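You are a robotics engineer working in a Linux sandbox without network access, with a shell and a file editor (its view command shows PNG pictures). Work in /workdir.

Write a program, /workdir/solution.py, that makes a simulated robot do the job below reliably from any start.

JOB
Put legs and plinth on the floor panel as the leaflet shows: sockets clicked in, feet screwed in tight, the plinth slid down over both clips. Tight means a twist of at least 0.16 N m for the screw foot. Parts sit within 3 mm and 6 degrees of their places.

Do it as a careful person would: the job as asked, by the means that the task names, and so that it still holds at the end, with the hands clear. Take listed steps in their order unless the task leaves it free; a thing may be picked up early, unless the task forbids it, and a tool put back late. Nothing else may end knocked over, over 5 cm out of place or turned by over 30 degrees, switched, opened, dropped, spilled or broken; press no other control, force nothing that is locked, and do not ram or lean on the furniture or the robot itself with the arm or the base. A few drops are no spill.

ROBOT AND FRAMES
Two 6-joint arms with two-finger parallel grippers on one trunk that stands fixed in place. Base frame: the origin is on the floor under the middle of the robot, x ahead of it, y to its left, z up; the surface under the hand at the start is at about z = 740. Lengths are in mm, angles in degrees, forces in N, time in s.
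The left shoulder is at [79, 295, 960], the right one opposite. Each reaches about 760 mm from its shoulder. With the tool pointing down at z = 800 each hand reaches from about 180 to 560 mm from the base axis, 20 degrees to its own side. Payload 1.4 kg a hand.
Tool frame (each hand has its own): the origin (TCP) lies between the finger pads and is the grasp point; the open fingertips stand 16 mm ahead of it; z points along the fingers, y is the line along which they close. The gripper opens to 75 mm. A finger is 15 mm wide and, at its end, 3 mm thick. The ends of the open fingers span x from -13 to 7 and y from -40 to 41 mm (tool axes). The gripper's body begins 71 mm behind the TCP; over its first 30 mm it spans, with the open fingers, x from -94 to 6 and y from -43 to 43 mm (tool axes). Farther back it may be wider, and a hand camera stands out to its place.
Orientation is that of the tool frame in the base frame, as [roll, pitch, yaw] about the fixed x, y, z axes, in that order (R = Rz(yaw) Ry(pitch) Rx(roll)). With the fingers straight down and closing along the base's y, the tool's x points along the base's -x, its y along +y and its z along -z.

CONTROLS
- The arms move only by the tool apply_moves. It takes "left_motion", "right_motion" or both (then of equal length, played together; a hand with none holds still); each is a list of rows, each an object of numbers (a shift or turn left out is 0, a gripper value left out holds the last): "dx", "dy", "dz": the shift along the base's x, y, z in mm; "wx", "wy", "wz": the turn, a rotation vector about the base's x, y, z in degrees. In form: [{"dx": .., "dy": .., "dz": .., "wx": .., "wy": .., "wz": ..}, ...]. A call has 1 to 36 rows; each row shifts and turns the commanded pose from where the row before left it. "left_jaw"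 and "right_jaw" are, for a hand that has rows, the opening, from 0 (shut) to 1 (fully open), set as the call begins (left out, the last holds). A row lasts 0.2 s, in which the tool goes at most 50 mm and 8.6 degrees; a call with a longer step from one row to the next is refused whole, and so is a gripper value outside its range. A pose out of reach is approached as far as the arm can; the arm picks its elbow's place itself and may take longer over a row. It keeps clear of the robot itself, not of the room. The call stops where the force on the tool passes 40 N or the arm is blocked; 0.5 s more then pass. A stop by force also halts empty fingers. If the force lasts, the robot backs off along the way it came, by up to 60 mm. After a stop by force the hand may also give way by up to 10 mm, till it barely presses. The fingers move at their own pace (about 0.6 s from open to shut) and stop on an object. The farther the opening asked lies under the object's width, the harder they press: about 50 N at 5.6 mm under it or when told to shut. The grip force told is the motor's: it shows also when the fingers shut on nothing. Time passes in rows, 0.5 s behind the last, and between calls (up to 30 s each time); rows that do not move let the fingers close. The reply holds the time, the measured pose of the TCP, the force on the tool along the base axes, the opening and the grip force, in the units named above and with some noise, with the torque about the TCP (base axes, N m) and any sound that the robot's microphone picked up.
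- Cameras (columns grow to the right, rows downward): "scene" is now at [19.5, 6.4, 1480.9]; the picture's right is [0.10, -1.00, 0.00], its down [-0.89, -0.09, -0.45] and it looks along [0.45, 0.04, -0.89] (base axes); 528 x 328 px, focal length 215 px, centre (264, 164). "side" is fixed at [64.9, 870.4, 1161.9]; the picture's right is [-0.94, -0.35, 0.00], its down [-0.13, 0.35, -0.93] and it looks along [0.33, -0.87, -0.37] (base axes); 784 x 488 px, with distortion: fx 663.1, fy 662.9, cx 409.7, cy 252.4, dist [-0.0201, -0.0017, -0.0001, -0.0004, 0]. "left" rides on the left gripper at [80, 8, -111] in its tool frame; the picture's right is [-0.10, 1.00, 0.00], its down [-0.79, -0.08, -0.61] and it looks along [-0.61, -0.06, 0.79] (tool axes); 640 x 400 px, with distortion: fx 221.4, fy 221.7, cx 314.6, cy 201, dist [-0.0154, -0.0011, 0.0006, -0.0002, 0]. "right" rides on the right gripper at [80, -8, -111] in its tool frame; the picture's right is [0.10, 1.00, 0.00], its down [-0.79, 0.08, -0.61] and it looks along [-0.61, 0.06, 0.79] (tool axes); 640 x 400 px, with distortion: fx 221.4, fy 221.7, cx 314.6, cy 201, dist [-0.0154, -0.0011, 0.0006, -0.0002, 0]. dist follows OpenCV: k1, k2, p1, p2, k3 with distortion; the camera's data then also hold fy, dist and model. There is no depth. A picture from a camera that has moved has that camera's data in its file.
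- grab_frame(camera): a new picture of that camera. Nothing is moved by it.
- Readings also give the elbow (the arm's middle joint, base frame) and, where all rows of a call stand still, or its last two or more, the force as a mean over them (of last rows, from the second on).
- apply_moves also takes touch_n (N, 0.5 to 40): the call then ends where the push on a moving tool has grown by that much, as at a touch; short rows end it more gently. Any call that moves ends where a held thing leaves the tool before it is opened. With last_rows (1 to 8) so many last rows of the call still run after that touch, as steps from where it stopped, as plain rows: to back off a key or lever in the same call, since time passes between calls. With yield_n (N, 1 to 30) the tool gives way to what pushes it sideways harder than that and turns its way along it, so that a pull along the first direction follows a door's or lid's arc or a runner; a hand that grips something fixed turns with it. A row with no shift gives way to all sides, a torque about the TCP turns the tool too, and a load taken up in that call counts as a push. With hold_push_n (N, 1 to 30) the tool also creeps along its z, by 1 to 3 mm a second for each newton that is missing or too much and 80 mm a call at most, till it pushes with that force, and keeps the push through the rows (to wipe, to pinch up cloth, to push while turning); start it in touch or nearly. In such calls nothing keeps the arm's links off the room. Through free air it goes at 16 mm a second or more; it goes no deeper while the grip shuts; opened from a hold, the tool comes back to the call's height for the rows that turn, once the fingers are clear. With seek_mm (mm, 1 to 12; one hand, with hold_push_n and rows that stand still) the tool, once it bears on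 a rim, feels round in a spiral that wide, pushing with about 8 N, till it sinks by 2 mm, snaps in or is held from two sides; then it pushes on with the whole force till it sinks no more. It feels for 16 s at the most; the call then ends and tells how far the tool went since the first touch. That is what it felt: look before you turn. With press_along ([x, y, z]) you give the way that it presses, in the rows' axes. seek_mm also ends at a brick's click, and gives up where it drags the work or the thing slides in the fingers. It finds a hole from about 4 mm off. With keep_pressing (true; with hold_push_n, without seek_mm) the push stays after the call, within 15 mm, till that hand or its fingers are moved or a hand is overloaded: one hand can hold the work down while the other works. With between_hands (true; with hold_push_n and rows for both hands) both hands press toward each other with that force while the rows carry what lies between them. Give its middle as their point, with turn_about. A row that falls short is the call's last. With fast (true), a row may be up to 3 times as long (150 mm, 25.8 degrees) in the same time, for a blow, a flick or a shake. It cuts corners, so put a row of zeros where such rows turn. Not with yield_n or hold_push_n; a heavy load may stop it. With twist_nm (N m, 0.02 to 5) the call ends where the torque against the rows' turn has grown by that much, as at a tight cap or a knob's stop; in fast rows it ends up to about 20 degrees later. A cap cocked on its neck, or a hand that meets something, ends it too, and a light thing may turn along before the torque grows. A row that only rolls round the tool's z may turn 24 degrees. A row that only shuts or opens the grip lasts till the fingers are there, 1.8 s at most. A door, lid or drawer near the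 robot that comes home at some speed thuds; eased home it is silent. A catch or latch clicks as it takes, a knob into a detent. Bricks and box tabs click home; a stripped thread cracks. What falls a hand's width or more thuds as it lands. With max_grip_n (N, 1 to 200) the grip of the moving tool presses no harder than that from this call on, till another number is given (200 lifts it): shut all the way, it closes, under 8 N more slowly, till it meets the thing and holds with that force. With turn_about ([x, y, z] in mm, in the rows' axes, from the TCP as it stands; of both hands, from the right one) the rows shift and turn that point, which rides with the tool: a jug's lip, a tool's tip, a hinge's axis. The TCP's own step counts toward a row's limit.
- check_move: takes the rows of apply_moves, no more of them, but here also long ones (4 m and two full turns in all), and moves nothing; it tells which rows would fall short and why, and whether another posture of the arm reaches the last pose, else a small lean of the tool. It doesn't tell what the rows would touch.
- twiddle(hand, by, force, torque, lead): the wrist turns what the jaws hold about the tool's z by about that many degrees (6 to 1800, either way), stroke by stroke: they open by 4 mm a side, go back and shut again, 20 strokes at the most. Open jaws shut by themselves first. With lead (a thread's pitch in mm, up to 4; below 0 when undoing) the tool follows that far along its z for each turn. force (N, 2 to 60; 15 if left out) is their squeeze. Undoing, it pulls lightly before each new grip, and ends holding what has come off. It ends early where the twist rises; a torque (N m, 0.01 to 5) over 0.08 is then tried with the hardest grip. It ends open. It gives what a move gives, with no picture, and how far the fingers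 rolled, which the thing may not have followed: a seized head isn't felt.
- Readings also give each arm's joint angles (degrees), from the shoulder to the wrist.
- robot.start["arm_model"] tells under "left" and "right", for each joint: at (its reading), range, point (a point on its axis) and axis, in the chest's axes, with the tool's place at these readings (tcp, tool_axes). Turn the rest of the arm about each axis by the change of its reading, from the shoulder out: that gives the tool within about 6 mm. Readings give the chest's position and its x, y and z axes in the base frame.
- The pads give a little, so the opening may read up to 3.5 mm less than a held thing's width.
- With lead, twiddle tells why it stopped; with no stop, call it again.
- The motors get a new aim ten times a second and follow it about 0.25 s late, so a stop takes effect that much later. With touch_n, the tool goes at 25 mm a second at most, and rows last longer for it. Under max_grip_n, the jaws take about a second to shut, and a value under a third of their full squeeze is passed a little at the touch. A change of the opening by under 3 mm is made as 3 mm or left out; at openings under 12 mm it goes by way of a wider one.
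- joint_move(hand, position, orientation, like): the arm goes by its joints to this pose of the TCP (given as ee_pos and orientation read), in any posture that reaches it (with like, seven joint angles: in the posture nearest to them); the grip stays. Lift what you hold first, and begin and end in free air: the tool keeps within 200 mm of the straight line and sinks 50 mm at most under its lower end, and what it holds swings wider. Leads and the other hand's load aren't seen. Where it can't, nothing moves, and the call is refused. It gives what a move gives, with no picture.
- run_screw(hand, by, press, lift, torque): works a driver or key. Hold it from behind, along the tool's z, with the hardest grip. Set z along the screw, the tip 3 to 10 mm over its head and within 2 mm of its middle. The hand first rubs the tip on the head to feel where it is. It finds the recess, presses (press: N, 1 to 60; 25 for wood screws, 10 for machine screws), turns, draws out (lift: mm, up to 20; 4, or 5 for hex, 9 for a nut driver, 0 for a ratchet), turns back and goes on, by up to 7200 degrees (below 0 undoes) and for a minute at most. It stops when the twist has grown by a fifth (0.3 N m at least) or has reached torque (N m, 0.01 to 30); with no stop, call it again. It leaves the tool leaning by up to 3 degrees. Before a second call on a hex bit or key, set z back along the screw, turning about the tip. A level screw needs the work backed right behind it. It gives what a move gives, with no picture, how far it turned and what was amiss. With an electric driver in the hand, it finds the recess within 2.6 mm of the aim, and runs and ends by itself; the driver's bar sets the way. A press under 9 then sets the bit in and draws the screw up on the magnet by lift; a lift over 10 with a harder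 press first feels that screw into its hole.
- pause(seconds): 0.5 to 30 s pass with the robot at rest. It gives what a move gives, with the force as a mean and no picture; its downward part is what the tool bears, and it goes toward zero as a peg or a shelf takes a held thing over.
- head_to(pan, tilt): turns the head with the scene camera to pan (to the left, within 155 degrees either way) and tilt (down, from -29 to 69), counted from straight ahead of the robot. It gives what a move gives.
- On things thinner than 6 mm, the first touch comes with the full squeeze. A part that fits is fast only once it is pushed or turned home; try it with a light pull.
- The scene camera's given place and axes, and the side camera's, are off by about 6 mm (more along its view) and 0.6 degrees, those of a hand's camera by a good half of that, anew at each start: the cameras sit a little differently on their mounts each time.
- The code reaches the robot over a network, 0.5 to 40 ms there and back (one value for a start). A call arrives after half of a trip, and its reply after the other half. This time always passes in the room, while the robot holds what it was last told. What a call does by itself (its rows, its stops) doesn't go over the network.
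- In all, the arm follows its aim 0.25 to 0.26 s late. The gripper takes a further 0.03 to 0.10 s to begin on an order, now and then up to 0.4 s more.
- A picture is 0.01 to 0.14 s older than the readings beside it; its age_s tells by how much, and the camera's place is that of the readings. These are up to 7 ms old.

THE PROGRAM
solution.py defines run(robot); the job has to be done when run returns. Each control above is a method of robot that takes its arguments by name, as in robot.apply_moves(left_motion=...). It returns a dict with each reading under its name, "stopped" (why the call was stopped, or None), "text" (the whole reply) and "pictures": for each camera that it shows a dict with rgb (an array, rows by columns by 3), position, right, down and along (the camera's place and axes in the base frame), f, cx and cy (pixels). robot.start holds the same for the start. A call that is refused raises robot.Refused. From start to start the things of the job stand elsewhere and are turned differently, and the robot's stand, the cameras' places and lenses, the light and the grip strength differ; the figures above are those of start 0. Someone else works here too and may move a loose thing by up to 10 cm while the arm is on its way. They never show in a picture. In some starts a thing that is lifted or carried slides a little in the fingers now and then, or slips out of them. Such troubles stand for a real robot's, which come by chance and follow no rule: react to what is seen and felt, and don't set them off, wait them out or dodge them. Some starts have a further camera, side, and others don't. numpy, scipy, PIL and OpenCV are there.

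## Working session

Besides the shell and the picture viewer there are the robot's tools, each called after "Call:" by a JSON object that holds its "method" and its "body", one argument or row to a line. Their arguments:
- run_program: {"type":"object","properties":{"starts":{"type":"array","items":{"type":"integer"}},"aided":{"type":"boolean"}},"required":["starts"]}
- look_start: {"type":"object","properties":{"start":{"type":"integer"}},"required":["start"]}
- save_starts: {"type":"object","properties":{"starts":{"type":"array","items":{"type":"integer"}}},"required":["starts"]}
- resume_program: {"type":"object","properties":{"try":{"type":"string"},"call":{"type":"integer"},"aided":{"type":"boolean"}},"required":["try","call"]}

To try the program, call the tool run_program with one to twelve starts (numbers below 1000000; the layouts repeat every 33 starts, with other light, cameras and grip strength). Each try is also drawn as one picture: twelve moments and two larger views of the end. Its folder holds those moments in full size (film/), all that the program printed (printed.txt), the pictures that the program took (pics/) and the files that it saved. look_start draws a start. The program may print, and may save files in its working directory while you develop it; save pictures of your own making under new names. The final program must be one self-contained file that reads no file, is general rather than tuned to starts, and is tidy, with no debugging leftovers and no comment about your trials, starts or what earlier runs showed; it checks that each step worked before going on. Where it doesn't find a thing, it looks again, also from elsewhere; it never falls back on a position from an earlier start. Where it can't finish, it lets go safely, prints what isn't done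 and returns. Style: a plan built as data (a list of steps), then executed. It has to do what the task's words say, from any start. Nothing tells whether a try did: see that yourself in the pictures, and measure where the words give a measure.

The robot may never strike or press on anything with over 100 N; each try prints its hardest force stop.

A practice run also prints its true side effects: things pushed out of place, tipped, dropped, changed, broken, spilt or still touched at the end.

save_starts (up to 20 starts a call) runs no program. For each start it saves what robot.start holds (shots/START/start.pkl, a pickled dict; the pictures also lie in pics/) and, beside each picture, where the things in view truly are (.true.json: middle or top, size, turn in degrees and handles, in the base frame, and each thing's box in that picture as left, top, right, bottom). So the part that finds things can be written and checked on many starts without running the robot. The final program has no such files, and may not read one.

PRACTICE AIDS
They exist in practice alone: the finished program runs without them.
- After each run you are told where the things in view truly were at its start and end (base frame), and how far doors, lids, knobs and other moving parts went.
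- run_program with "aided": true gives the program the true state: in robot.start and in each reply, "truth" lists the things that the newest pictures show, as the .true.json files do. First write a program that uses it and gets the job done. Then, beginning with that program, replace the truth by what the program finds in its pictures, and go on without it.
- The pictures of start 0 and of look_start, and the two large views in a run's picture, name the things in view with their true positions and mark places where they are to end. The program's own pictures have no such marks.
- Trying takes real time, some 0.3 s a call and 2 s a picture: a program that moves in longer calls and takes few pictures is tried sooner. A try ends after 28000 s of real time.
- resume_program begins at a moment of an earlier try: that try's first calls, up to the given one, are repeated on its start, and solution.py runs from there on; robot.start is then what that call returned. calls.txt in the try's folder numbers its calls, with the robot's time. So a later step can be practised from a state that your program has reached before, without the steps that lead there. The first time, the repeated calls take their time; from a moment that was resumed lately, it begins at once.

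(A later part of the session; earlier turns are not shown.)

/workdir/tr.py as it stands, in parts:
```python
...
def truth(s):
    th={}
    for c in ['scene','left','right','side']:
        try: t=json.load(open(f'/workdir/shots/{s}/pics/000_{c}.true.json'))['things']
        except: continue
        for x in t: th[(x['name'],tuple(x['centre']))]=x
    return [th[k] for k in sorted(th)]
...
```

```bash
cd /workdir; ls; ls runs src; wc -l *.py src/*.py; cat base.py
```

```text
C.pkl
base.py
cal.pkl
cal.py
cal2.py
cal3.py
cal4.py
cam.py
dev.py
dims.py
exp.py
kin0.py
mos.py
pics
runs
shots
solution.py
src
start0
t1.py
t2.py
tr.py
v
runs:
002_start1
004_start0
005_start0
005_start1
005_start8
006_start0
007_start1

src:
00_head.py
10_geometry.py
30_vision.py
  110 base.py
   30 cal.py
   63 cal2.py
   26 cal3.py
   35 cal4.py
   12 cam.py
   19 dev.py
   54 dims.py
   17 exp.py
   27 kin0.py
   17 mos.py
  127 solution.py
   14 t1.py
   15 t2.py
    9 tr.py
    9 src/00_head.py
  141 src/10_geometry.py
  108 src/30_vision.py
  833 total
import numpy as np, cv2, pickle, time
from scipy.spatial.transform import Rotation as Rot
np.set_printoptions(precision=2,suppress=True,linewidth=160)
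def rv(v): return Rot.from_rotvec(np.radians(np.array(v,float))).as_matrix()
def vr(R): return np.degrees(Rot.from_matrix(R).as_rotvec())
def rpy(o): return Rot.from_euler('xyz',o,degrees=True).as_matrix()
DOWN=np.diag([-1.,1,-1])
def tool(yaw=0,pitch=0,roll=0): return rv([0,0,yaw])@rv([0,-pitch,0])@rv([roll,0,0])@DOWN
class Arm:
    def __init__(s,robot,h,log):
        s.r=robot;s.h=h;s.log=log;s.last=robot.start;s.sync()
    def read(s,d=None):
        d=d or s.last
        return np.array(d[s.h+'_ee_pos'],float),rpy(d[s.h+'_orientation'])
    def sync(s): s.p,s.R=s.read()
    def rows(s,p,R,mm=40,deg=8,n=1):
        d=np.array(p,float)-s.p;w=vr(R@s.R.T)
        n=int(max(n,np.ceil(np.linalg.norm(d)/mm),np.ceil(np.linalg.norm(w)/deg)))
        return [dict(zip(['dx','dy','dz','wx','wy','wz'],map(float,np.r_[d,w]/n))) for _ in range(n)]
    def go(s,p,R=None,mm=40,deg=8,n=1,jaw=None,still=0,**k):
        R=s.R if R is None else R
        rows=s.rows(p,R,mm,deg,n)+[{}]*still
        if jaw is not None:k[s.h+'_jaw']=jaw
        while rows:
            t=time.time()
            s.last=s.r.apply_moves(**{s.h+'_motion':rows[:36]},**k);rows=rows[36:]
            if s.last['stopped']: break
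        s.p=np.array(p,float);s.R=R
        q,Q=s.read()
        print('go',s.h,s.p,'read',q,'derr',vr(Q@R.T),'F',s.last[s.h+'_force'],'open',s.last[s.h+'_opening'],s.last['stopped'],'t',s.last['time'],list(s.last.get('pictures',{})))
        s.log.append(('go',s.h,s.p,s.R,{a:b for a,b in s.last.items() if a!='pictures'}))
        return s.last
    def pic(s,cam=None):
        d=s.r.grab_frame(camera=cam or s.h);s.log.append(('pic',cam or s.h,d));return d
SIDE={'left':1.,'right':-1.}
LO=np.array([-148,-88,2,-88,2,-118.]);HI=np.array([173,118,175,88,178,118.])
def frames(h,q):
    s=SIDE[h];P=[];A=[]
    p=np.array([60,300*s,960.]);P.append(p);A.append(np.array([0,0,-s]));R=rv([0,0,-s*q[0]])
    p=p+R@[20,0,0];P.append(p);A.append(R[:,1]);R=R@rv([0,q[1],0])
    p=p+R@[0,0,264];P.append(p);A.append(R[:,1]);R=R@rv([0,q[2]-90,0])
    p=p+R@[245,0,60];P.append(p);A.append(R[:,1]);R=R@rv([0,q[3]-90,0])
    p=p+R@[0,0,-74];P.append(p);A.append(s*R[:,0]);R=R@rv([s*(q[4]-90),0,0])
    P.append(p);A.append(s*R[:,2]);R=R@rv([0,0,s*q[5]])
    return p+R@[-44,0,-166.25],R@DOWN,np.array(P),np.array(A)
def ik(h,p,R):
    s=SIDE[h];M=R@DOWN;w=np.array(p)-M@[-44,0,-166.25]-[60,300*s,960]
    a=np.degrees(np.arctan2(w[1],w[0]))
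    b,c,d=Rot.from_matrix(rv([0,0,-a])@M).as_euler('YXZ',degrees=True)
    x=np.hypot(w[0],w[1])-20+74*np.sin(np.radians(b));z=w[2]+74*np.cos(np.radians(b))
    L=np.hypot(x,z);l1=264;l2=np.hypot(245,60)
    if L>l1+l2 or L<30: return None
    q2=90-np.degrees(np.arctan2(z,x)+np.arccos((L*L+l1*l1-l2*l2)/(2*L*l1)))
    q3=180-np.degrees(np.arccos((l1*l1+l2*l2-L*L)/(2*l1*l2))-np.arctan2(60,245))
    return np.array([-s*a,q2,q3,b+180-q2-q3,90+s*c,s*d])
def margin(h,p,R):
    q=ik(h,p,R)
    return -99 if q is None else min((q-LO).min(),(HI-q).min(),q[2]-20)
def joints(d,h): return np.delete(d[h+'_joint angles'],2)
import threading,os
def watchdog(sec):
    t=threading.Timer(sec,lambda:os._exit(3));t.daemon=True;t.start()
def mount(h): return np.array([80.4,7.8*SIDE[h],-110.5]),rpy([-37.73,0,90+5.6*SIDE[h]])
def truepose(h,q,x):
    t,T,_,_=frames(h,q+x[:6]);B=rv([x[12],x[13],0]);c=np.array([60,300*SIDE[h],900]);return B@(t-c)+c+x[14:17],B@T
def campose(h,q,x):
    t,T=truepose(h,q,x);mp,mR=mount(h);return t+T@(mp+x[6:9]),T@rv(x[9:12])@mR
def picq(h,p0,R0):
    mp,mR=mount(h);T=R0@mR.T;return ik(h,p0-T@mp,T)
class Hand:
    """true-frame arm for experiments"""
    def __init__(s,robot,h,x,log):
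        s.r=robot;s.h=h;s.x=x;s.log=log;s.last=robot.start;s.cp,s.cR=s.read()
    def read(s): return np.array(s.last[s.h+'_ee_pos'],float),rpy(s.last[s.h+'_orientation'])
    def pose(s): return truepose(s.h,ik(s.h,*s.read()),s.x)
    def toread(s,p,R):
        a,A=np.array(p,float),R
        for _ in range(5):
            q=ik(s.h,a,A)
            if q is None: raise ValueError('reach %s'%p)
            t,T=truepose(s.h,q,s.x);a=a+p-t;A=R@T.T@A
        return a,A
    def rep(s,tag):
        d=s.last;p,R=s.pose();h=s.h
        extra=[l for l in d['text'].split('\n') if not l.startswith(('left_','right_','chest','head','time','left joints','right joints'))]
        print('%s %s t%.1f'%(tag,h[0],d['time']),p.round(1),vr(R@DOWN).round(1),'F',d[h+'_force'],'T',d[h+'_torque'],'o',d[h+'_opening'],d[h+'_gripper_force'],d['stopped'],extra)
        s.log.append((tag,h,{a:b for a,b in d.items() if a!='pictures'}));return d
    def raw(s,rows,jaw=None,tag='raw',**k):
        if jaw is not None:k[s.h+'_jaw']=jaw/75
        s.last=s.r.apply_moves(**{s.h+'_motion':[dict(zip(['dx','dy','dz','wx','wy','wz'],map(float,r))) for r in rows]},**k);return s.rep(tag)
    def go(s,p=None,R=None,mm=35,deg=7,still=0,jaw=None,joint=False,tag='go',**k):
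        p0,R0=s.pose();p=p0 if p is None else np.array(p,float);R=R0 if R is None else R
        a0,A0=s.read();a,A=s.toread(p,R);w=vr(A@A0.T)
        n=int(max(1,np.ceil(np.linalg.norm(a-a0)/mm),np.ceil(np.linalg.norm(w)/deg)))
        if joint:
            q0,q1=ik(s.h,a0,A0),ik(s.h,a,A);n=int(n*1.4+abs(q1-q0).max()/12);P=[frames(s.h,q0+(q1-q0)*t)[:2] for t in np.linspace(0,1,n+1)]
            rows=[np.r_[P[i+1][0]-P[i][0],vr(P[i+1][1]@P[i][1].T)] for i in range(n)]
        else: rows=[np.r_[a-a0,w]/n]*n
        rows=rows+[np.zeros(6)]*still
        for i in range(0,len(rows),36):
            d=s.raw(rows[i:i+36],jaw,tag,**k)
            if d['stopped']:break
        return d
    def fine(s,p,R,n=3):
        for _ in range(n):
            s.go(p,R,still=1,tag='fine');a,A=s.pose()
            if np.linalg.norm(a-p)<.7:break
    def grip(s,mm,**k): return s.raw([np.zeros(6)],mm,'grip',**k)
    def pic(s,cam=None):
        d=s.r.grab_frame(camera=cam or s.h);s.log.append(('pic',cam or s.h,d));return d
```

```bash
cd /workdir; cat src/*.py; cat dev.py dims.py mos.py tr.py
```

```text
import itertools
import math
from dataclasses import dataclass, field

import cv2
import numpy as np
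from scipy.optimize import least_squares
from scipy.spatial import ConvexHull
from scipy.spatial.transform import Rotation
# ---------------------------------------------------------------- geometry

UP = np.array([0.0, 0.0, 1.0])


def turn(vector):
    """Rotation matrix of a rotation vector in degrees."""
    return cv2.Rodrigues(np.radians(np.array(vector, float)))[0]


def turn_of(matrix):
    """Rotation vector, in degrees, of a rotation matrix or a pose."""
    return np.degrees(Rotation.from_matrix(matrix[:3, :3]).as_rotvec())


def pose(place=(0, 0, 0), rotation=(0, 0, 0)):
    """4x4 pose from a place and a rotation matrix or vector."""
    result = np.eye(4)
    result[:3, :3] = turn(rotation) if np.ndim(rotation) == 1 else rotation
    result[:3, 3] = place
    return result


def yawed(degrees):
    return pose(rotation=(0, 0, degrees))


def inverse(p):
    return pose(-p[:3, :3].T @ p[:3, 3], p[:3, :3].T)


def carry(p, points):
    """Points of the frame p, in the frame that p is given in."""
    return np.asarray(points, float) @ p[:3, :3].T + p[:3, 3]


def nudged(p, step):
    """p shifted by step[:3] and turned about its origin by step[3:], both in world axes."""
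    return pose(p[:3, 3] + step[:3], turn(step[3:]) @ p[:3, :3])


def shifted(p, shift):
    return pose(p[:3, 3] + shift, p[:3, :3])


def step_to(a, b):
    """The step with which nudged() takes a to b."""
    return np.r_[b[:3, 3] - a[:3, 3], turn_of(b[:3, :3] @ a[:3, :3].T)]


def unit(vectors):
    return vectors / (np.linalg.norm(vectors, axis=-1, keepdims=True) + 1e-12)


def heading(vector):
    return math.degrees(math.atan2(vector[1], vector[0]))


def tilt_of(p):
    return math.degrees(math.acos(np.clip(p[2, 2], -1, 1)))


def wrapped(angle, period=360):
    return (angle + period / 2) % period - period / 2


def levelled(p):
    """p with its z axis set upright by the shortest turn."""
    axis = unit(np.cross(p[:3, 2], UP))
    return pose(p[:3, 3], turn(axis * tilt_of(p)) @ p[:3, :3])


def ring(radius, z, sides=40, phase=0.0):
    angles = np.radians(phase) + np.arange(sides) * 2 * np.pi / sides
    return np.c_[radius * np.cos(angles), radius * np.sin(angles), np.full(sides, z)]


def prism(radius, low, high, sides=40, phase=0.0):
    return np.r_[ring(radius, low, sides, phase), ring(radius, high, sides, phase)]


def box(xs, ys, zs):
    return np.array(list(itertools.product(xs, ys, zs)), float)


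class Shape:
    """A union of convex solids, with the rims of its holes and points along all its edges."""

    def __init__(self, solids, rims=(), spacing=2.5):
        self.solids, self.planes, lines = solids, [], []
        for vertices in solids:
            hull = ConvexHull(vertices)
            self.planes.append(np.unique(hull.equations.round(6), axis=0))
            for face, others in enumerate(hull.neighbors):
                for corner, other in enumerate(others):
                    first, second = hull.equations[[face, other], :3]
                    if face < other and first @ second < 0.9999:
                        ends = vertices[np.delete(hull.simplices[face], corner)]
                        lines.append((*ends, first, second, first @ second > 0.95))
        for loop, normal in rims:
            lines += [(a, b, normal, normal, False) for a, b in zip(loop, np.roll(loop, 1, 0))]
        rows = []
        for a, b, first, second, smooth in lines:
            length = np.linalg.norm(b - a)
            count = math.ceil(length / spacing)
            rows += [np.r_[a + (b - a) * (k + 0.5) / count, (b - a) / length, first, second,
                           smooth, length / count] for k in range(count)]
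        rows = np.array(rows)
        self.points, self.tangents, self.first, self.second = np.split(rows[:, :12], 4, axis=1)
        self.smooth, self.lengths = rows[:, 12] > 0, rows[:, 13]
        self.corners = np.concatenate(solids)
        self.radius = np.linalg.norm(self.corners, axis=1).max()

    def hides(self, points, eye, margin):
        """Which points the shape, grown by margin, hides from the eye (all in its own frame)."""
        hidden = np.zeros(len(points), bool)
        for planes in self.planes:
            near = points @ planes[:, :3].T + planes[:, 3] - margin
            slope = near - (planes[:, :3] @ eye + planes[:, 3] - margin) + 1e-9
            crossing = near / slope
            enter = np.where(slope > 0, crossing, 0).max(1)
            leave = np.where(slope < 0, crossing, 1).min(1)
            hidden |= np.maximum(enter, 0) < np.minimum(leave, 1)
        return hidden

    def distance(self, points):
        """Roughly how far the points (in its own frame) lie outside of the shape."""
        return np.min([(points @ p[:, :3].T + p[:, 3]).max(-1) for p in self.planes], axis=0)

    def edges_from(self, eye):
        """Indices of the edge points that can be seen from the eye."""
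        sight = eye - self.points
        first, second = (sight * self.first).sum(1) > 0, (sight * self.second).sum(1) > 0
        chosen = np.flatnonzero(np.where(self.smooth, first ^ second, first | second))
        return chosen[~self.hides(self.points[chosen], eye, -0.15)]


def rough_samples(shape, spacing):
    """Points on the edges of a shape, thinned out to about that spacing."""
    points = np.r_[shape.corners, shape.points]
    return points[np.unique((points / spacing).round(), axis=0, return_index=True)[1]]
# ---------------------------------------------------------------- vision


def sample(image, pixels):
    """Bilinear values of an image at an array of pixel places."""
    flat = pixels.reshape(-1, 2).astype(np.float32)
    count = len(flat)
    flat = np.resize(flat, (count // 1024 + 1, 1024, 2))
    values = cv2.remap(image, flat, None, cv2.INTER_LINEAR, borderMode=cv2.BORDER_REPLICATE)
    return values.reshape(-1, *image.shape[2:])[:count].reshape(*pixels.shape[:-1], *image.shape[2:])


class View:
    """One picture with its camera, and the things that stand in the way of its view."""

    def __init__(self, picture):
        self.image = cv2.GaussianBlur(picture["rgb"].astype(np.float32), (0, 0), 0.6)
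        self.focal = np.array([picture["f"], picture.get("fy", picture["f"])])
        self.centre = np.array([picture["cx"], picture["cy"]]) - PIXEL_CENTRE
        self.radial = np.array(picture.get("dist", (0, 0)))[:2]
        self.skew = np.array(picture.get("dist", (0, 0, 0, 0)))[2:4]
        left, _, right = np.linalg.svd(np.array([picture[k] for k in ("right", "down", "along")]).T)
        self.stated = pose(picture["position"], left @ right)
        self.camera = self.stated
        self.covers = []

    def project(self, points):
        local = (points - self.camera[:3, 3]) @ self.camera[:3, :3]
        flat = np.clip(local[..., :2] / np.maximum(local[..., 2:], 1.0), -3, 3)
        square = (flat ** 2).sum(-1, keepdims=True)
        bent = flat * (1 + self.radial[0] * square + self.radial[1] * square ** 2)
        bent += 2 * flat * (flat @ self.skew[::-1])[..., None] + square * self.skew[::-1]
        return bent * self.focal + self.centre

    def inside(self, pixels, border=3):
        size = np.array(self.image.shape[1::-1])
        return ((pixels > border) & (pixels < size - 1 - border)).all(-1)

    def hidden(self, points, others=()):
        hidden = np.zeros(len(points), bool)
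        for shape, place in [*self.covers, *others]:
            back = inverse(place)
            hidden |= shape.hides(carry(back, points), carry(back, self.camera[:3, 3]), 1.0)
        return hidden

    def open_edges(self, shape, place, others=()):
        """Indices of the shape's edge points that this picture should show."""
        chosen = shape.edges_from(carry(inverse(place), self.camera[:3, 3]))
        points = carry(place, shape.points[chosen])
        shown = self.inside(self.project(points))
        return chosen[shown][~self.hidden(points[shown], others)]

    def match_edges(self, shape, place, chosen, reach):
        """For edge points: the offset to the picture's nearest edge (px), its strength (0 to 1),
        how the offset changes with a step of the pose, and the points' weights."""
        points = carry(place, shape.points[chosen])
        pixels = self.project(points)
        along = self.project(points + shape.tangents[chosen] @ place[:3, :3].T) - pixels
        weights = np.minimum(1, np.linalg.norm(along, axis=1) * shape.lengths[chosen] / 3)
        along = unit(along)
        across = along[:, ::-1] * (1, -1)
        offsets = np.arange(-reach - 1, reach + 1.1, 0.5)
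        grid = pixels[:, None] + offsets[:, None] * across[:, None]
        profile = sum(sample(self.image, grid + s * along[:, None]) for s in (-1.5, 0, 1.5)) / 3
        slope = np.linalg.norm(profile[:, 2:] - profile[:, :-2], axis=2)
        level = profile[:, 1:-1].mean(2)
        slope, left, right, offsets = slope[:, 1:-1], slope[:, :-2], slope[:, 2:], offsets[2:-2]
        strength = slope ** 2 / (slope ** 2 + (3 + 0.07 * level[:, 1:-1]) ** 2)
        strength *= (slope >= left) & (slope > right)
        best = (np.arange(len(points)), (strength * np.exp(-0.7 * (offsets / reach) ** 2)).argmax(1))
        bend = np.maximum(2 * slope[best] - left[best] - right[best], 1e-3)
        found = offsets[best[1]] + np.clip(0.25 * (right[best] - left[best]) / bend, -0.25, 0.25)
        push = np.stack([((self.project(points + axis) - pixels) * across).sum(1) for axis in np.eye(3)], 1)
        jacobian = np.c_[push, np.radians(np.cross(points - place[:3, 3], push))]
        return found, strength[best], jacobian, weights


@dataclass
class Fit:
    place: np.ndarray
    support: float
    information: np.ndarray
    seen: float


def fit_edges(shape, start, views, slack=(10, 10), reaches=(6, 5, 4, 3, 2, 2), others=(), anchor=None):
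    """Move a shape till its edges lie on those in the pictures.

    slack: how far (mm, degrees; two numbers or six) it is likely to lie from anchor or start."""
    anchor = start if anchor is None else anchor
    prior = np.diag(1 / np.repeat(slack, 6 // len(slack)) ** 2.0)
    place = start
    for index, reach in enumerate(reaches):
        if index % 3 == 0:
            shown = [(view, view.open_edges(shape, place, others)) for view in views]
        matches = [view.match_edges(shape, place, chosen, reach) for view, chosen in shown if len(chosen)]
        if not matches:
            return Fit(start, 0.0, np.zeros((6, 6)), 0.0)
        found, strength, jacobian, weights = (np.concatenate(m) for m in zip(*matches))
        step, pull = np.zeros(6), prior @ step_to(place, anchor)
        for scale in (0.5, 0.3, 0.2):
            miss = (found - jacobian @ step) / (scale * reach)
            trust = weights * strength / (1 + miss ** 2) ** 1.5
            information = jacobian.T * trust @ jacobian
            step = np.linalg.solve(information + prior, jacobian.T @ (trust * found) + pull)
        place = nudged(place, step)
    support = weights @ (strength * np.exp(-((found - jacobian @ step) / 0.8) ** 2)) / weights.sum()
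    return Fit(place, support, information, weights.sum())
import glob,pickle,sys,json,time,warnings
def load(upto='99'):
    g={'__name__':'sol'};import types;m=types.ModuleType('sol');sys.modules['sol']=m
    for f in sorted(glob.glob('/workdir/src/*.py')):
        if f.split('/')[-1][:2]<=upto: exec(compile(open(f).read(),f,'exec'),m.__dict__)
    return m
S=load();globals().update({k:v for k,v in S.__dict__.items() if not k.startswith('__')})
import numpy as np,cv2
np.set_printoptions(precision=2,suppress=True,linewidth=170)
from mos import mos
def draw(v,items,scale=3,pad=25,others=(),gamma=.7,size=None):
    uv=np.concatenate([v.project(carry(T,s.points[v.open_edges(s,T,others)])) for s,T in items])
    if len(uv)==0: return np.zeros((50,50,3),np.uint8)
    a=np.maximum(uv.min(0)-pad,0).astype(int);b=(uv.max(0)+pad).astype(int)
    im=(255*(v.image[a[1]:b[1],a[0]:b[0],::-1]/255)**gamma).clip(0,255).astype(np.uint8)
    if size: scale=size/max(im.shape[:2])
    im=cv2.resize(im,None,fx=scale,fy=scale,interpolation=cv2.INTER_CUBIC)
    for p in ((uv-a+.5)*scale-.5): cv2.circle(im,(int(round(p[0])),int(round(p[1]))),1 if scale>2 else 0,(0,0,255),-1)
    return np.ascontiguousarray(im[::-1,::-1]) if v.image.shape[1]==640 else im
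from dev import *
import dev,base
S.PIXEL_CENTRE=0.0
C=pickle.load(open('C.pkl','rb'))
def fingers(T,o):
    f=np.r_[box((-4,6),(0,3),(16,)),box((-47,6),(0,26),(-50,-70))]
    sh=Shape([f+[0,o/2,0],(f+[0,o/2,0])*[1,-1,1],box((-94,8),(-45,45),(-140,-62))],spacing=30);return [(sh,T)]
def views(run,st):
    out=[];o={'left':75,'right':75}
    for l in pickle.load(open(f'runs/{run}/log.pkl','rb')):
        if l[0]!='pic':
            if l[0]!='start':o[l[1]]=l[-1][l[1]+'_opening']
        elif l[1] in o:
            h=l[1];v=View(l[2]['pictures'][h]);q=base.picq(h,v.stated[:3,3],v.stated[:3,:3])
            if q is None: continue
            v.camera=pose(*base.campose(h,q,C[st,h]));v.tool=pose(*base.truepose(h,q,C[st,h]));v.covers=fingers(v.tool,o[h]);v.h=h;v.o=o[h];out.append(v)
    return out
def dimfit(make,d,groups,free=None,its=6,slack=(3,3)):
    """groups: list of [pose, views]; dims by Gauss-Newton with poses marginalised"""
    d=dict(d);free=free or list(d)
    for it in range(its):
        sh=make(**d);N=len(free);H=np.eye(N)*.3;g=np.zeros(N);sup=[]
        alt=[make(**{**d,k:d[k]+.05}) for k in free]
        for G in groups:
            f=fit_edges(sh,G[0],G[1],slack,(4,3,2,2) if it<2 else (2,2));G[0]=T=f.place;sup.append(f.support);J=[];r=[];w=[]
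            for v in G[1]:
                ch=v.open_edges(sh,T)
                if not len(ch):continue
                fo,st,ja,we=v.match_edges(sh,T,ch,3 if it<3 else 2);cols=[]
                for a in alt:
                    from scipy.spatial import cKDTree
                    key=lambda s:np.c_[s.points,20*(s.first+s.second)]
                    i=cKDTree(key(a)).query(key(sh)[ch])[1];dp=(a.points[i]-sh.points[ch])/.05;dp-=sh.tangents[ch]*(dp*sh.tangents[ch]).sum(1)[:,None];dp[np.linalg.norm(dp,axis=1)>3]=0
                    cols.append((dp@T[:3,:3].T*ja[:,:3]).sum(1))
                J.append(np.c_[np.array(cols).T,ja]);r.append(fo);w.append(we*st/(1+(fo/(1 if it<3 else .5))**2)**1.5)
            J,r,w=map(np.concatenate,(J,r,w));A=J.T*w@J;b=J.T@(w*r);A[N:,N:]+=np.eye(6)*.1;K=A[:N,N:]@np.linalg.inv(A[N:,N:]);H+=A[:N,:N]-K@A[N:,:N];g+=b[:N]-K@b[N:]
        s=np.linalg.solve(H,g)
        for k,x in zip(free,s):d[k]+=x
    print({k:round(float(x),2) for k,x in d.items()},'sd',np.sqrt(np.diag(np.linalg.inv(H)))*.5,'sup',np.array(sup)[:8],np.mean(sup));return d
def panel(a,b,hx,y1,y2,y3,y4,r,t):
    return Shape([box((-a,a),(-b,b),(-t,0))],[(ring(r,0,16)+[x,y,0],UP) for x in(-hx,hx) for y in(y1,y2,y3,y4)],spacing=5)
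def socket(a,b,t,R,h,hx):
    return Shape([box((-a,a),(-b,b),(0,t)),prism(R,t,h)],[(ring(hx,h,6,30),UP)])
if __name__=='__main__':
    V0=views('005_start0',0);V1=views('005_start1',1);V6=views('006_start0',0)
    for pc in (0,.5):
        for v in V0+V1: v.centre=np.array([314.6,201])-pc
        G=[[pose([418,-4,758],[0,0,-92]),[v]] for v in V0[::2]]+[[pose([426,-7,758],[0,0,-88]),[v]] for v in V1[::2]]
        dimfit(panel,dict(a=149,b=150,hx=105,y1=105,y2=55,y3=-75,y4=-125,r=5,t=18),G,['a','hx','y1','y2','y3','y4','r','t'],its=4)
    for v in V0+V1: v.centre=np.array([314.6,201])
    G=[[pose([295,308,762],[0,0,-90]),V6[3:9]],[pose([404,303,762],[0,0,12]),V6[3:9]],[pose([482,408,762],[0,0,-50]),V6[3:9]]]
    d=dimfit(socket,dict(a=27,b=35,t=4,R=20,h=24,hx=16),G)
    for g in G:print(g[0][:3,3],turn_of(g[0]))
    mos([draw(v,[(socket(**d),G[0][0])],size=450) for v in (V6[3],V6[4],V6[7],V6[8])],4)
import sys,cv2,numpy as np,glob
def mos(files,cols=3,scale=1,crop=None,out='v/a.png'):
    ims=[]
    for f in files:
        i=cv2.imread(f) if isinstance(f,str) else f
        if isinstance(f,str):
            if 'left' in f or 'right' in f: i=i[::-1,::-1]
            if crop: i=i[crop[1]:crop[3],crop[0]:crop[2]]
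        i=cv2.resize(i,None,fx=scale,fy=scale,interpolation=cv2.INTER_CUBIC)
        if isinstance(f,str): cv2.putText(i,f.split('/')[-1][:-4],(3,14),0,.5,(0,0,255),1)
        ims.append(i)
    H=max(i.shape[0] for i in ims);W=max(i.shape[1] for i in ims);rows=-(-len(ims)//cols);M=np.zeros((H*rows,W*cols,3),np.uint8)
    for k,i in enumerate(ims):M[k//cols*H:k//cols*H+i.shape[0],k%cols*W:k%cols*W+i.shape[1]]=i
    cv2.imwrite(out,M)
if __name__=='__main__':
    run=sys.argv[1];ids=sys.argv[2].split(',');cols=int(sys.argv[3]);sc=float(sys.argv[4]);crop=list(map(int,sys.argv[5].split(','))) if len(sys.argv)>5 and sys.argv[5]!='-' else None
    mos([glob.glob(f'runs/{run}/pics/{int(i):03d}_*.png')[0] for i in ids],cols,sc,crop,sys.argv[6] if len(sys.argv)>6 else 'v/a.png')
import json,pickle
def truth(s):
    th={}
    for c in ['scene','left','right','side']:
        try: t=json.load(open(f'/workdir/shots/{s}/pics/000_{c}.true.json'))['things']
        except: continue
        for x in t: th[(x['name'],tuple(x['centre']))]=x
    return [th[k] for k in sorted(th)]
def start(s): return pickle.load(open(f'/workdir/shots/{s}/start.pkl','rb'))
```

View /workdir/start0/pics/000_scene.png

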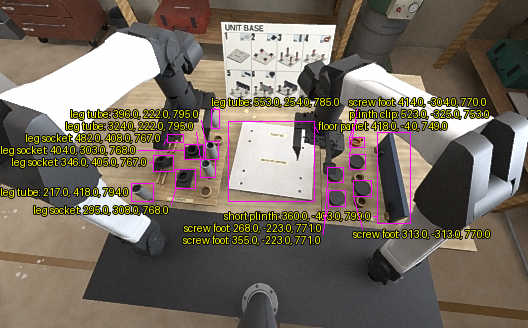

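View /workdir/start0/pics/000_side.png

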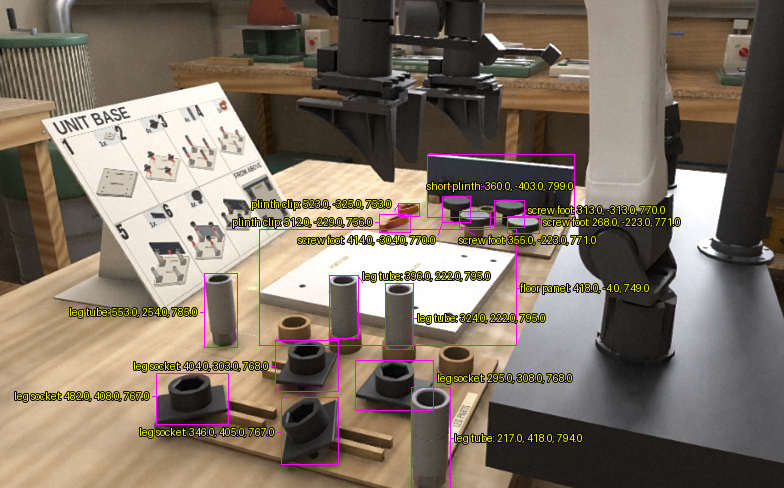

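```bash
cd /workdir; ls runs/004_start0 runs/004_start0/pics runs/006_start0/pics | tr '\n' ' '; python3 -c "
from tr import *
for t in truth(0): print(t)
"; cat exp.py
```

```text
runs/004_start0: calls.txt film film.png log.pkl pics printed.txt solution.py  runs/004_start0/pics: 000_left.json 000_left.png 000_right.json 000_right.png 000_scene.json 000_scene.png 000_side.json 000_side.png 003_left.json 003_left.png 006_left.json 006_left.png 008_left.json 008_left.png 010_left.json 010_left.png 012_left.json 012_left.png 014_left.json 014_left.png 016_left.json 016_left.png 019_left.json 019_left.png 021_left.json 021_left.png 025_left.json 025_left.png 027_left.json 027_left.png 029_left.json 029_left.png 031_left.json 031_left.png 035_right.json 035_right.png 037_right.json 037_right.png 039_right.json 039_right.png 043_right.json 043_right.png 048_right.json 048_right.png  runs/006_start0/pics: 000_left.json 000_left.png 000_right.json 000_right.png 000_scene.json 000_scene.png 000_side.json 000_side.png 002_left.json 002_left.png 003_left.json 003_left.png 004_left.json 004_left.png 007_left.json 007_left.png 012_left.json 012_left.png 017_left.json 017_left.png 021_left.json 021_left.png 028_left.json 028_left.png 033_left.json 033_left.png 035_left.json 035_left.png 037_left.json 037_left.png 040_side.json 040_side.png 042_side.json 042_side.png 045_side.json 045_side.png 048_side.json 048_side.png 052_left.json 052_left.png 057_left.json 057_left.png 061_left.json 061_left.png 062_side.json 062_side.png 064_left.json 064_left.png 067_left.json 067_left.png 068_side.json 068_side.png 070_left.json 070_left.png 074_left.json 074_left.png 077_left.json 077_left.png {'name': 'floor panel', 'centre': [418.0, -4.0, 749.0], 'size': [298.0, 300.0, 18.0], 'yaw': -92.0,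 'tilt': 0, 'foot_top_z': [740.0, 758.0], 'box': [259, 229, 516, 345]}
{'name': 'leg socket', 'centre': [295.0, 308.0, 768.0], 'size': [54.0, 70.0, 36.0], 'yaw': -90.0, 'tilt': 0, 'foot_top_z': [750.0, 786.0], 'box': [355, 360, 433, 410]}
{'name': 'leg socket', 'centre': [346.0, 405.0, 767.0], 'size': [54.0, 70.0, 36.0], 'yaw': -156.0, 'tilt': 23, 'foot_top_z': [740.0, 794.0], 'box': [281, 397, 338, 464]}
{'name': 'leg socket', 'centre': [404.0, 303.0, 768.0], 'size': [54.0, 70.0, 36.0], 'yaw': 12.0, 'tilt': 0, 'foot_top_z': [750.0, 786.0], 'box': [275, 340, 338, 391]}
{'name': 'leg socket', 'centre': [482.0, 408.0, 767.0], 'size': [54.0, 70.0, 36.0], 'yaw': -50.0, 'tilt': 3, 'foot_top_z': [748.0, 787.0], 'box': [156, 373, 228, 424]}
{'name': 'leg tube', 'centre': [217.0, 418.0, 794.0], 'size': [33.0, 33.0, 90.0], 'yaw': -140.0, 'tilt': 0, 'foot_top_z': [749.0, 839.0], 'box': [411, 387, 450, 492]}
{'name': 'leg tube', 'centre': [324.0, 222.0, 795.0], 'size': [33.0, 33.0, 90.0], 'yaw': -90.0, 'tilt': 0, 'foot_top_z': [750.0, 840.0], 'box': [385, 283, 413, 349]}
{'name': 'leg tube', 'centre': [396.0, 222.0, 795.0], 'size': [33.0, 33.0, 90.0], 'yaw': -90.0, 'tilt': 0, 'foot_top_z': [750.0, 840.0], 'box': [329, 275, 358, 338]}
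{'name': 'leg tube', 'centre': [553.0, 254.0, 785.0], 'size': [33.0, 33.0, 90.0], 'yaw': 9.0, 'tilt': 0, 'foot_top_z': [740.0, 830.0], 'box': [204, 273, 237, 347]}
{'name': 'plinth clip', 'centre': [512.0, -229.0, 756.0], 'size': [42.0, 58.0, 14.0], 'yaw': 141.0, 'tilt': 21, 'foot_top_z': [737.0, 774.0], 'box': [379, 214, 410, 232]}
{'name': 'plinth clip', 'centre': [523.0, -325.0, 753.0], 'size': [42.0, 58.0, 14.0], 'yaw': 41.0, 'tilt': 14, 'foot_top_z': [738.0, 768.0], 'box': [398, 203, 419, 216]}
{'name': 'screw foot', 'centre': [268.0, -223.0, 771.0], 'size': [54.0, 54.0, 42.0], 'yaw': -90.0, 'tilt': 0, 'foot_top_z': [750.0, 792.0], 'box': [507, 216, 539, 233]}
{'name': 'screw foot', 'centre': [313.0, -313.0, 770.0], 'size': [54.0, 54.0, 42.0], 'yaw': -83.0, 'tilt': 2, 'foot_top_z': [748.0, 792.0], 'box': [494, 200, 524, 227]}
{'name': 'screw foot', 'centre': [355.0, -223.0, 771.0], 'size': [54.0, 54.0, 42.0], 'yaw': -90.0, 'tilt': 0, 'foot_top_z': [750.0, 792.0], 'box': [459, 211, 490, 227]}
{'name': 'screw foot', 'centre': [414.0, -304.0, 770.0], 'size': [54.0, 54.0, 42.0], 'yaw': -173.0, 'tilt': 0, 'foot_top_z': [749.0, 791.0], 'box': [442, 196, 470, 222]}
{'name': 'short plinth', 'centre': [360.0, -403.0, 799.0], 'size': [298.0, 25.0, 100.0], 'yaw': 0.0, 'tilt': 0, 'foot_top_z': [749.0, 849.0], 'box': [427, 154, 574, 217]}
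def run(robot):
    watchdog(900);log=[]
    import builtins;builtins.print=lambda *a,**k:None
    A=Arm(robot,'left',log);B=Arm(robot,'right',log);B.go([300,-350,980],tool(0,10))
    try:
      for p,T in [([330,100,830],tool(0)),([540,80,830],tool(-20,25))]:
        A.go([*p[:2],900],T);A.go(p,T,mm=10);q0=ik('left',p,T)
        def toq(q,n=1): P,R,_,_=frames('left',q);A.go(P,R,n=n)
        seq=np.r_[np.arange(0,1,.1),np.arange(1,-1,-.1),np.arange(-1,.01,.1)]
        for s in seq: toq(q0+s*np.array([1,1,1,-1,1,1]))
        rng=np.random.default_rng(0)
        for k in range(25): toq(q0+rng.normal(0,.5,6))
        for k in range(6):
            A.go(np.array(p)+[0,0,20],T,mm=20)
            for z in (15,10,5,0): A.go(np.array(p)+[0,0,z],T,mm=5 if k<3 else 1.7)
        A.go([*p[:2],900],T)
    finally: pickle.dump(log,open('log.pkl','wb'))
```

```bash
cd /workdir; python3 mos.py 004_start0 25,27,29,31,35,37,39,43,48 3 1.0 - v/a.png
```

```text
(no output)
```

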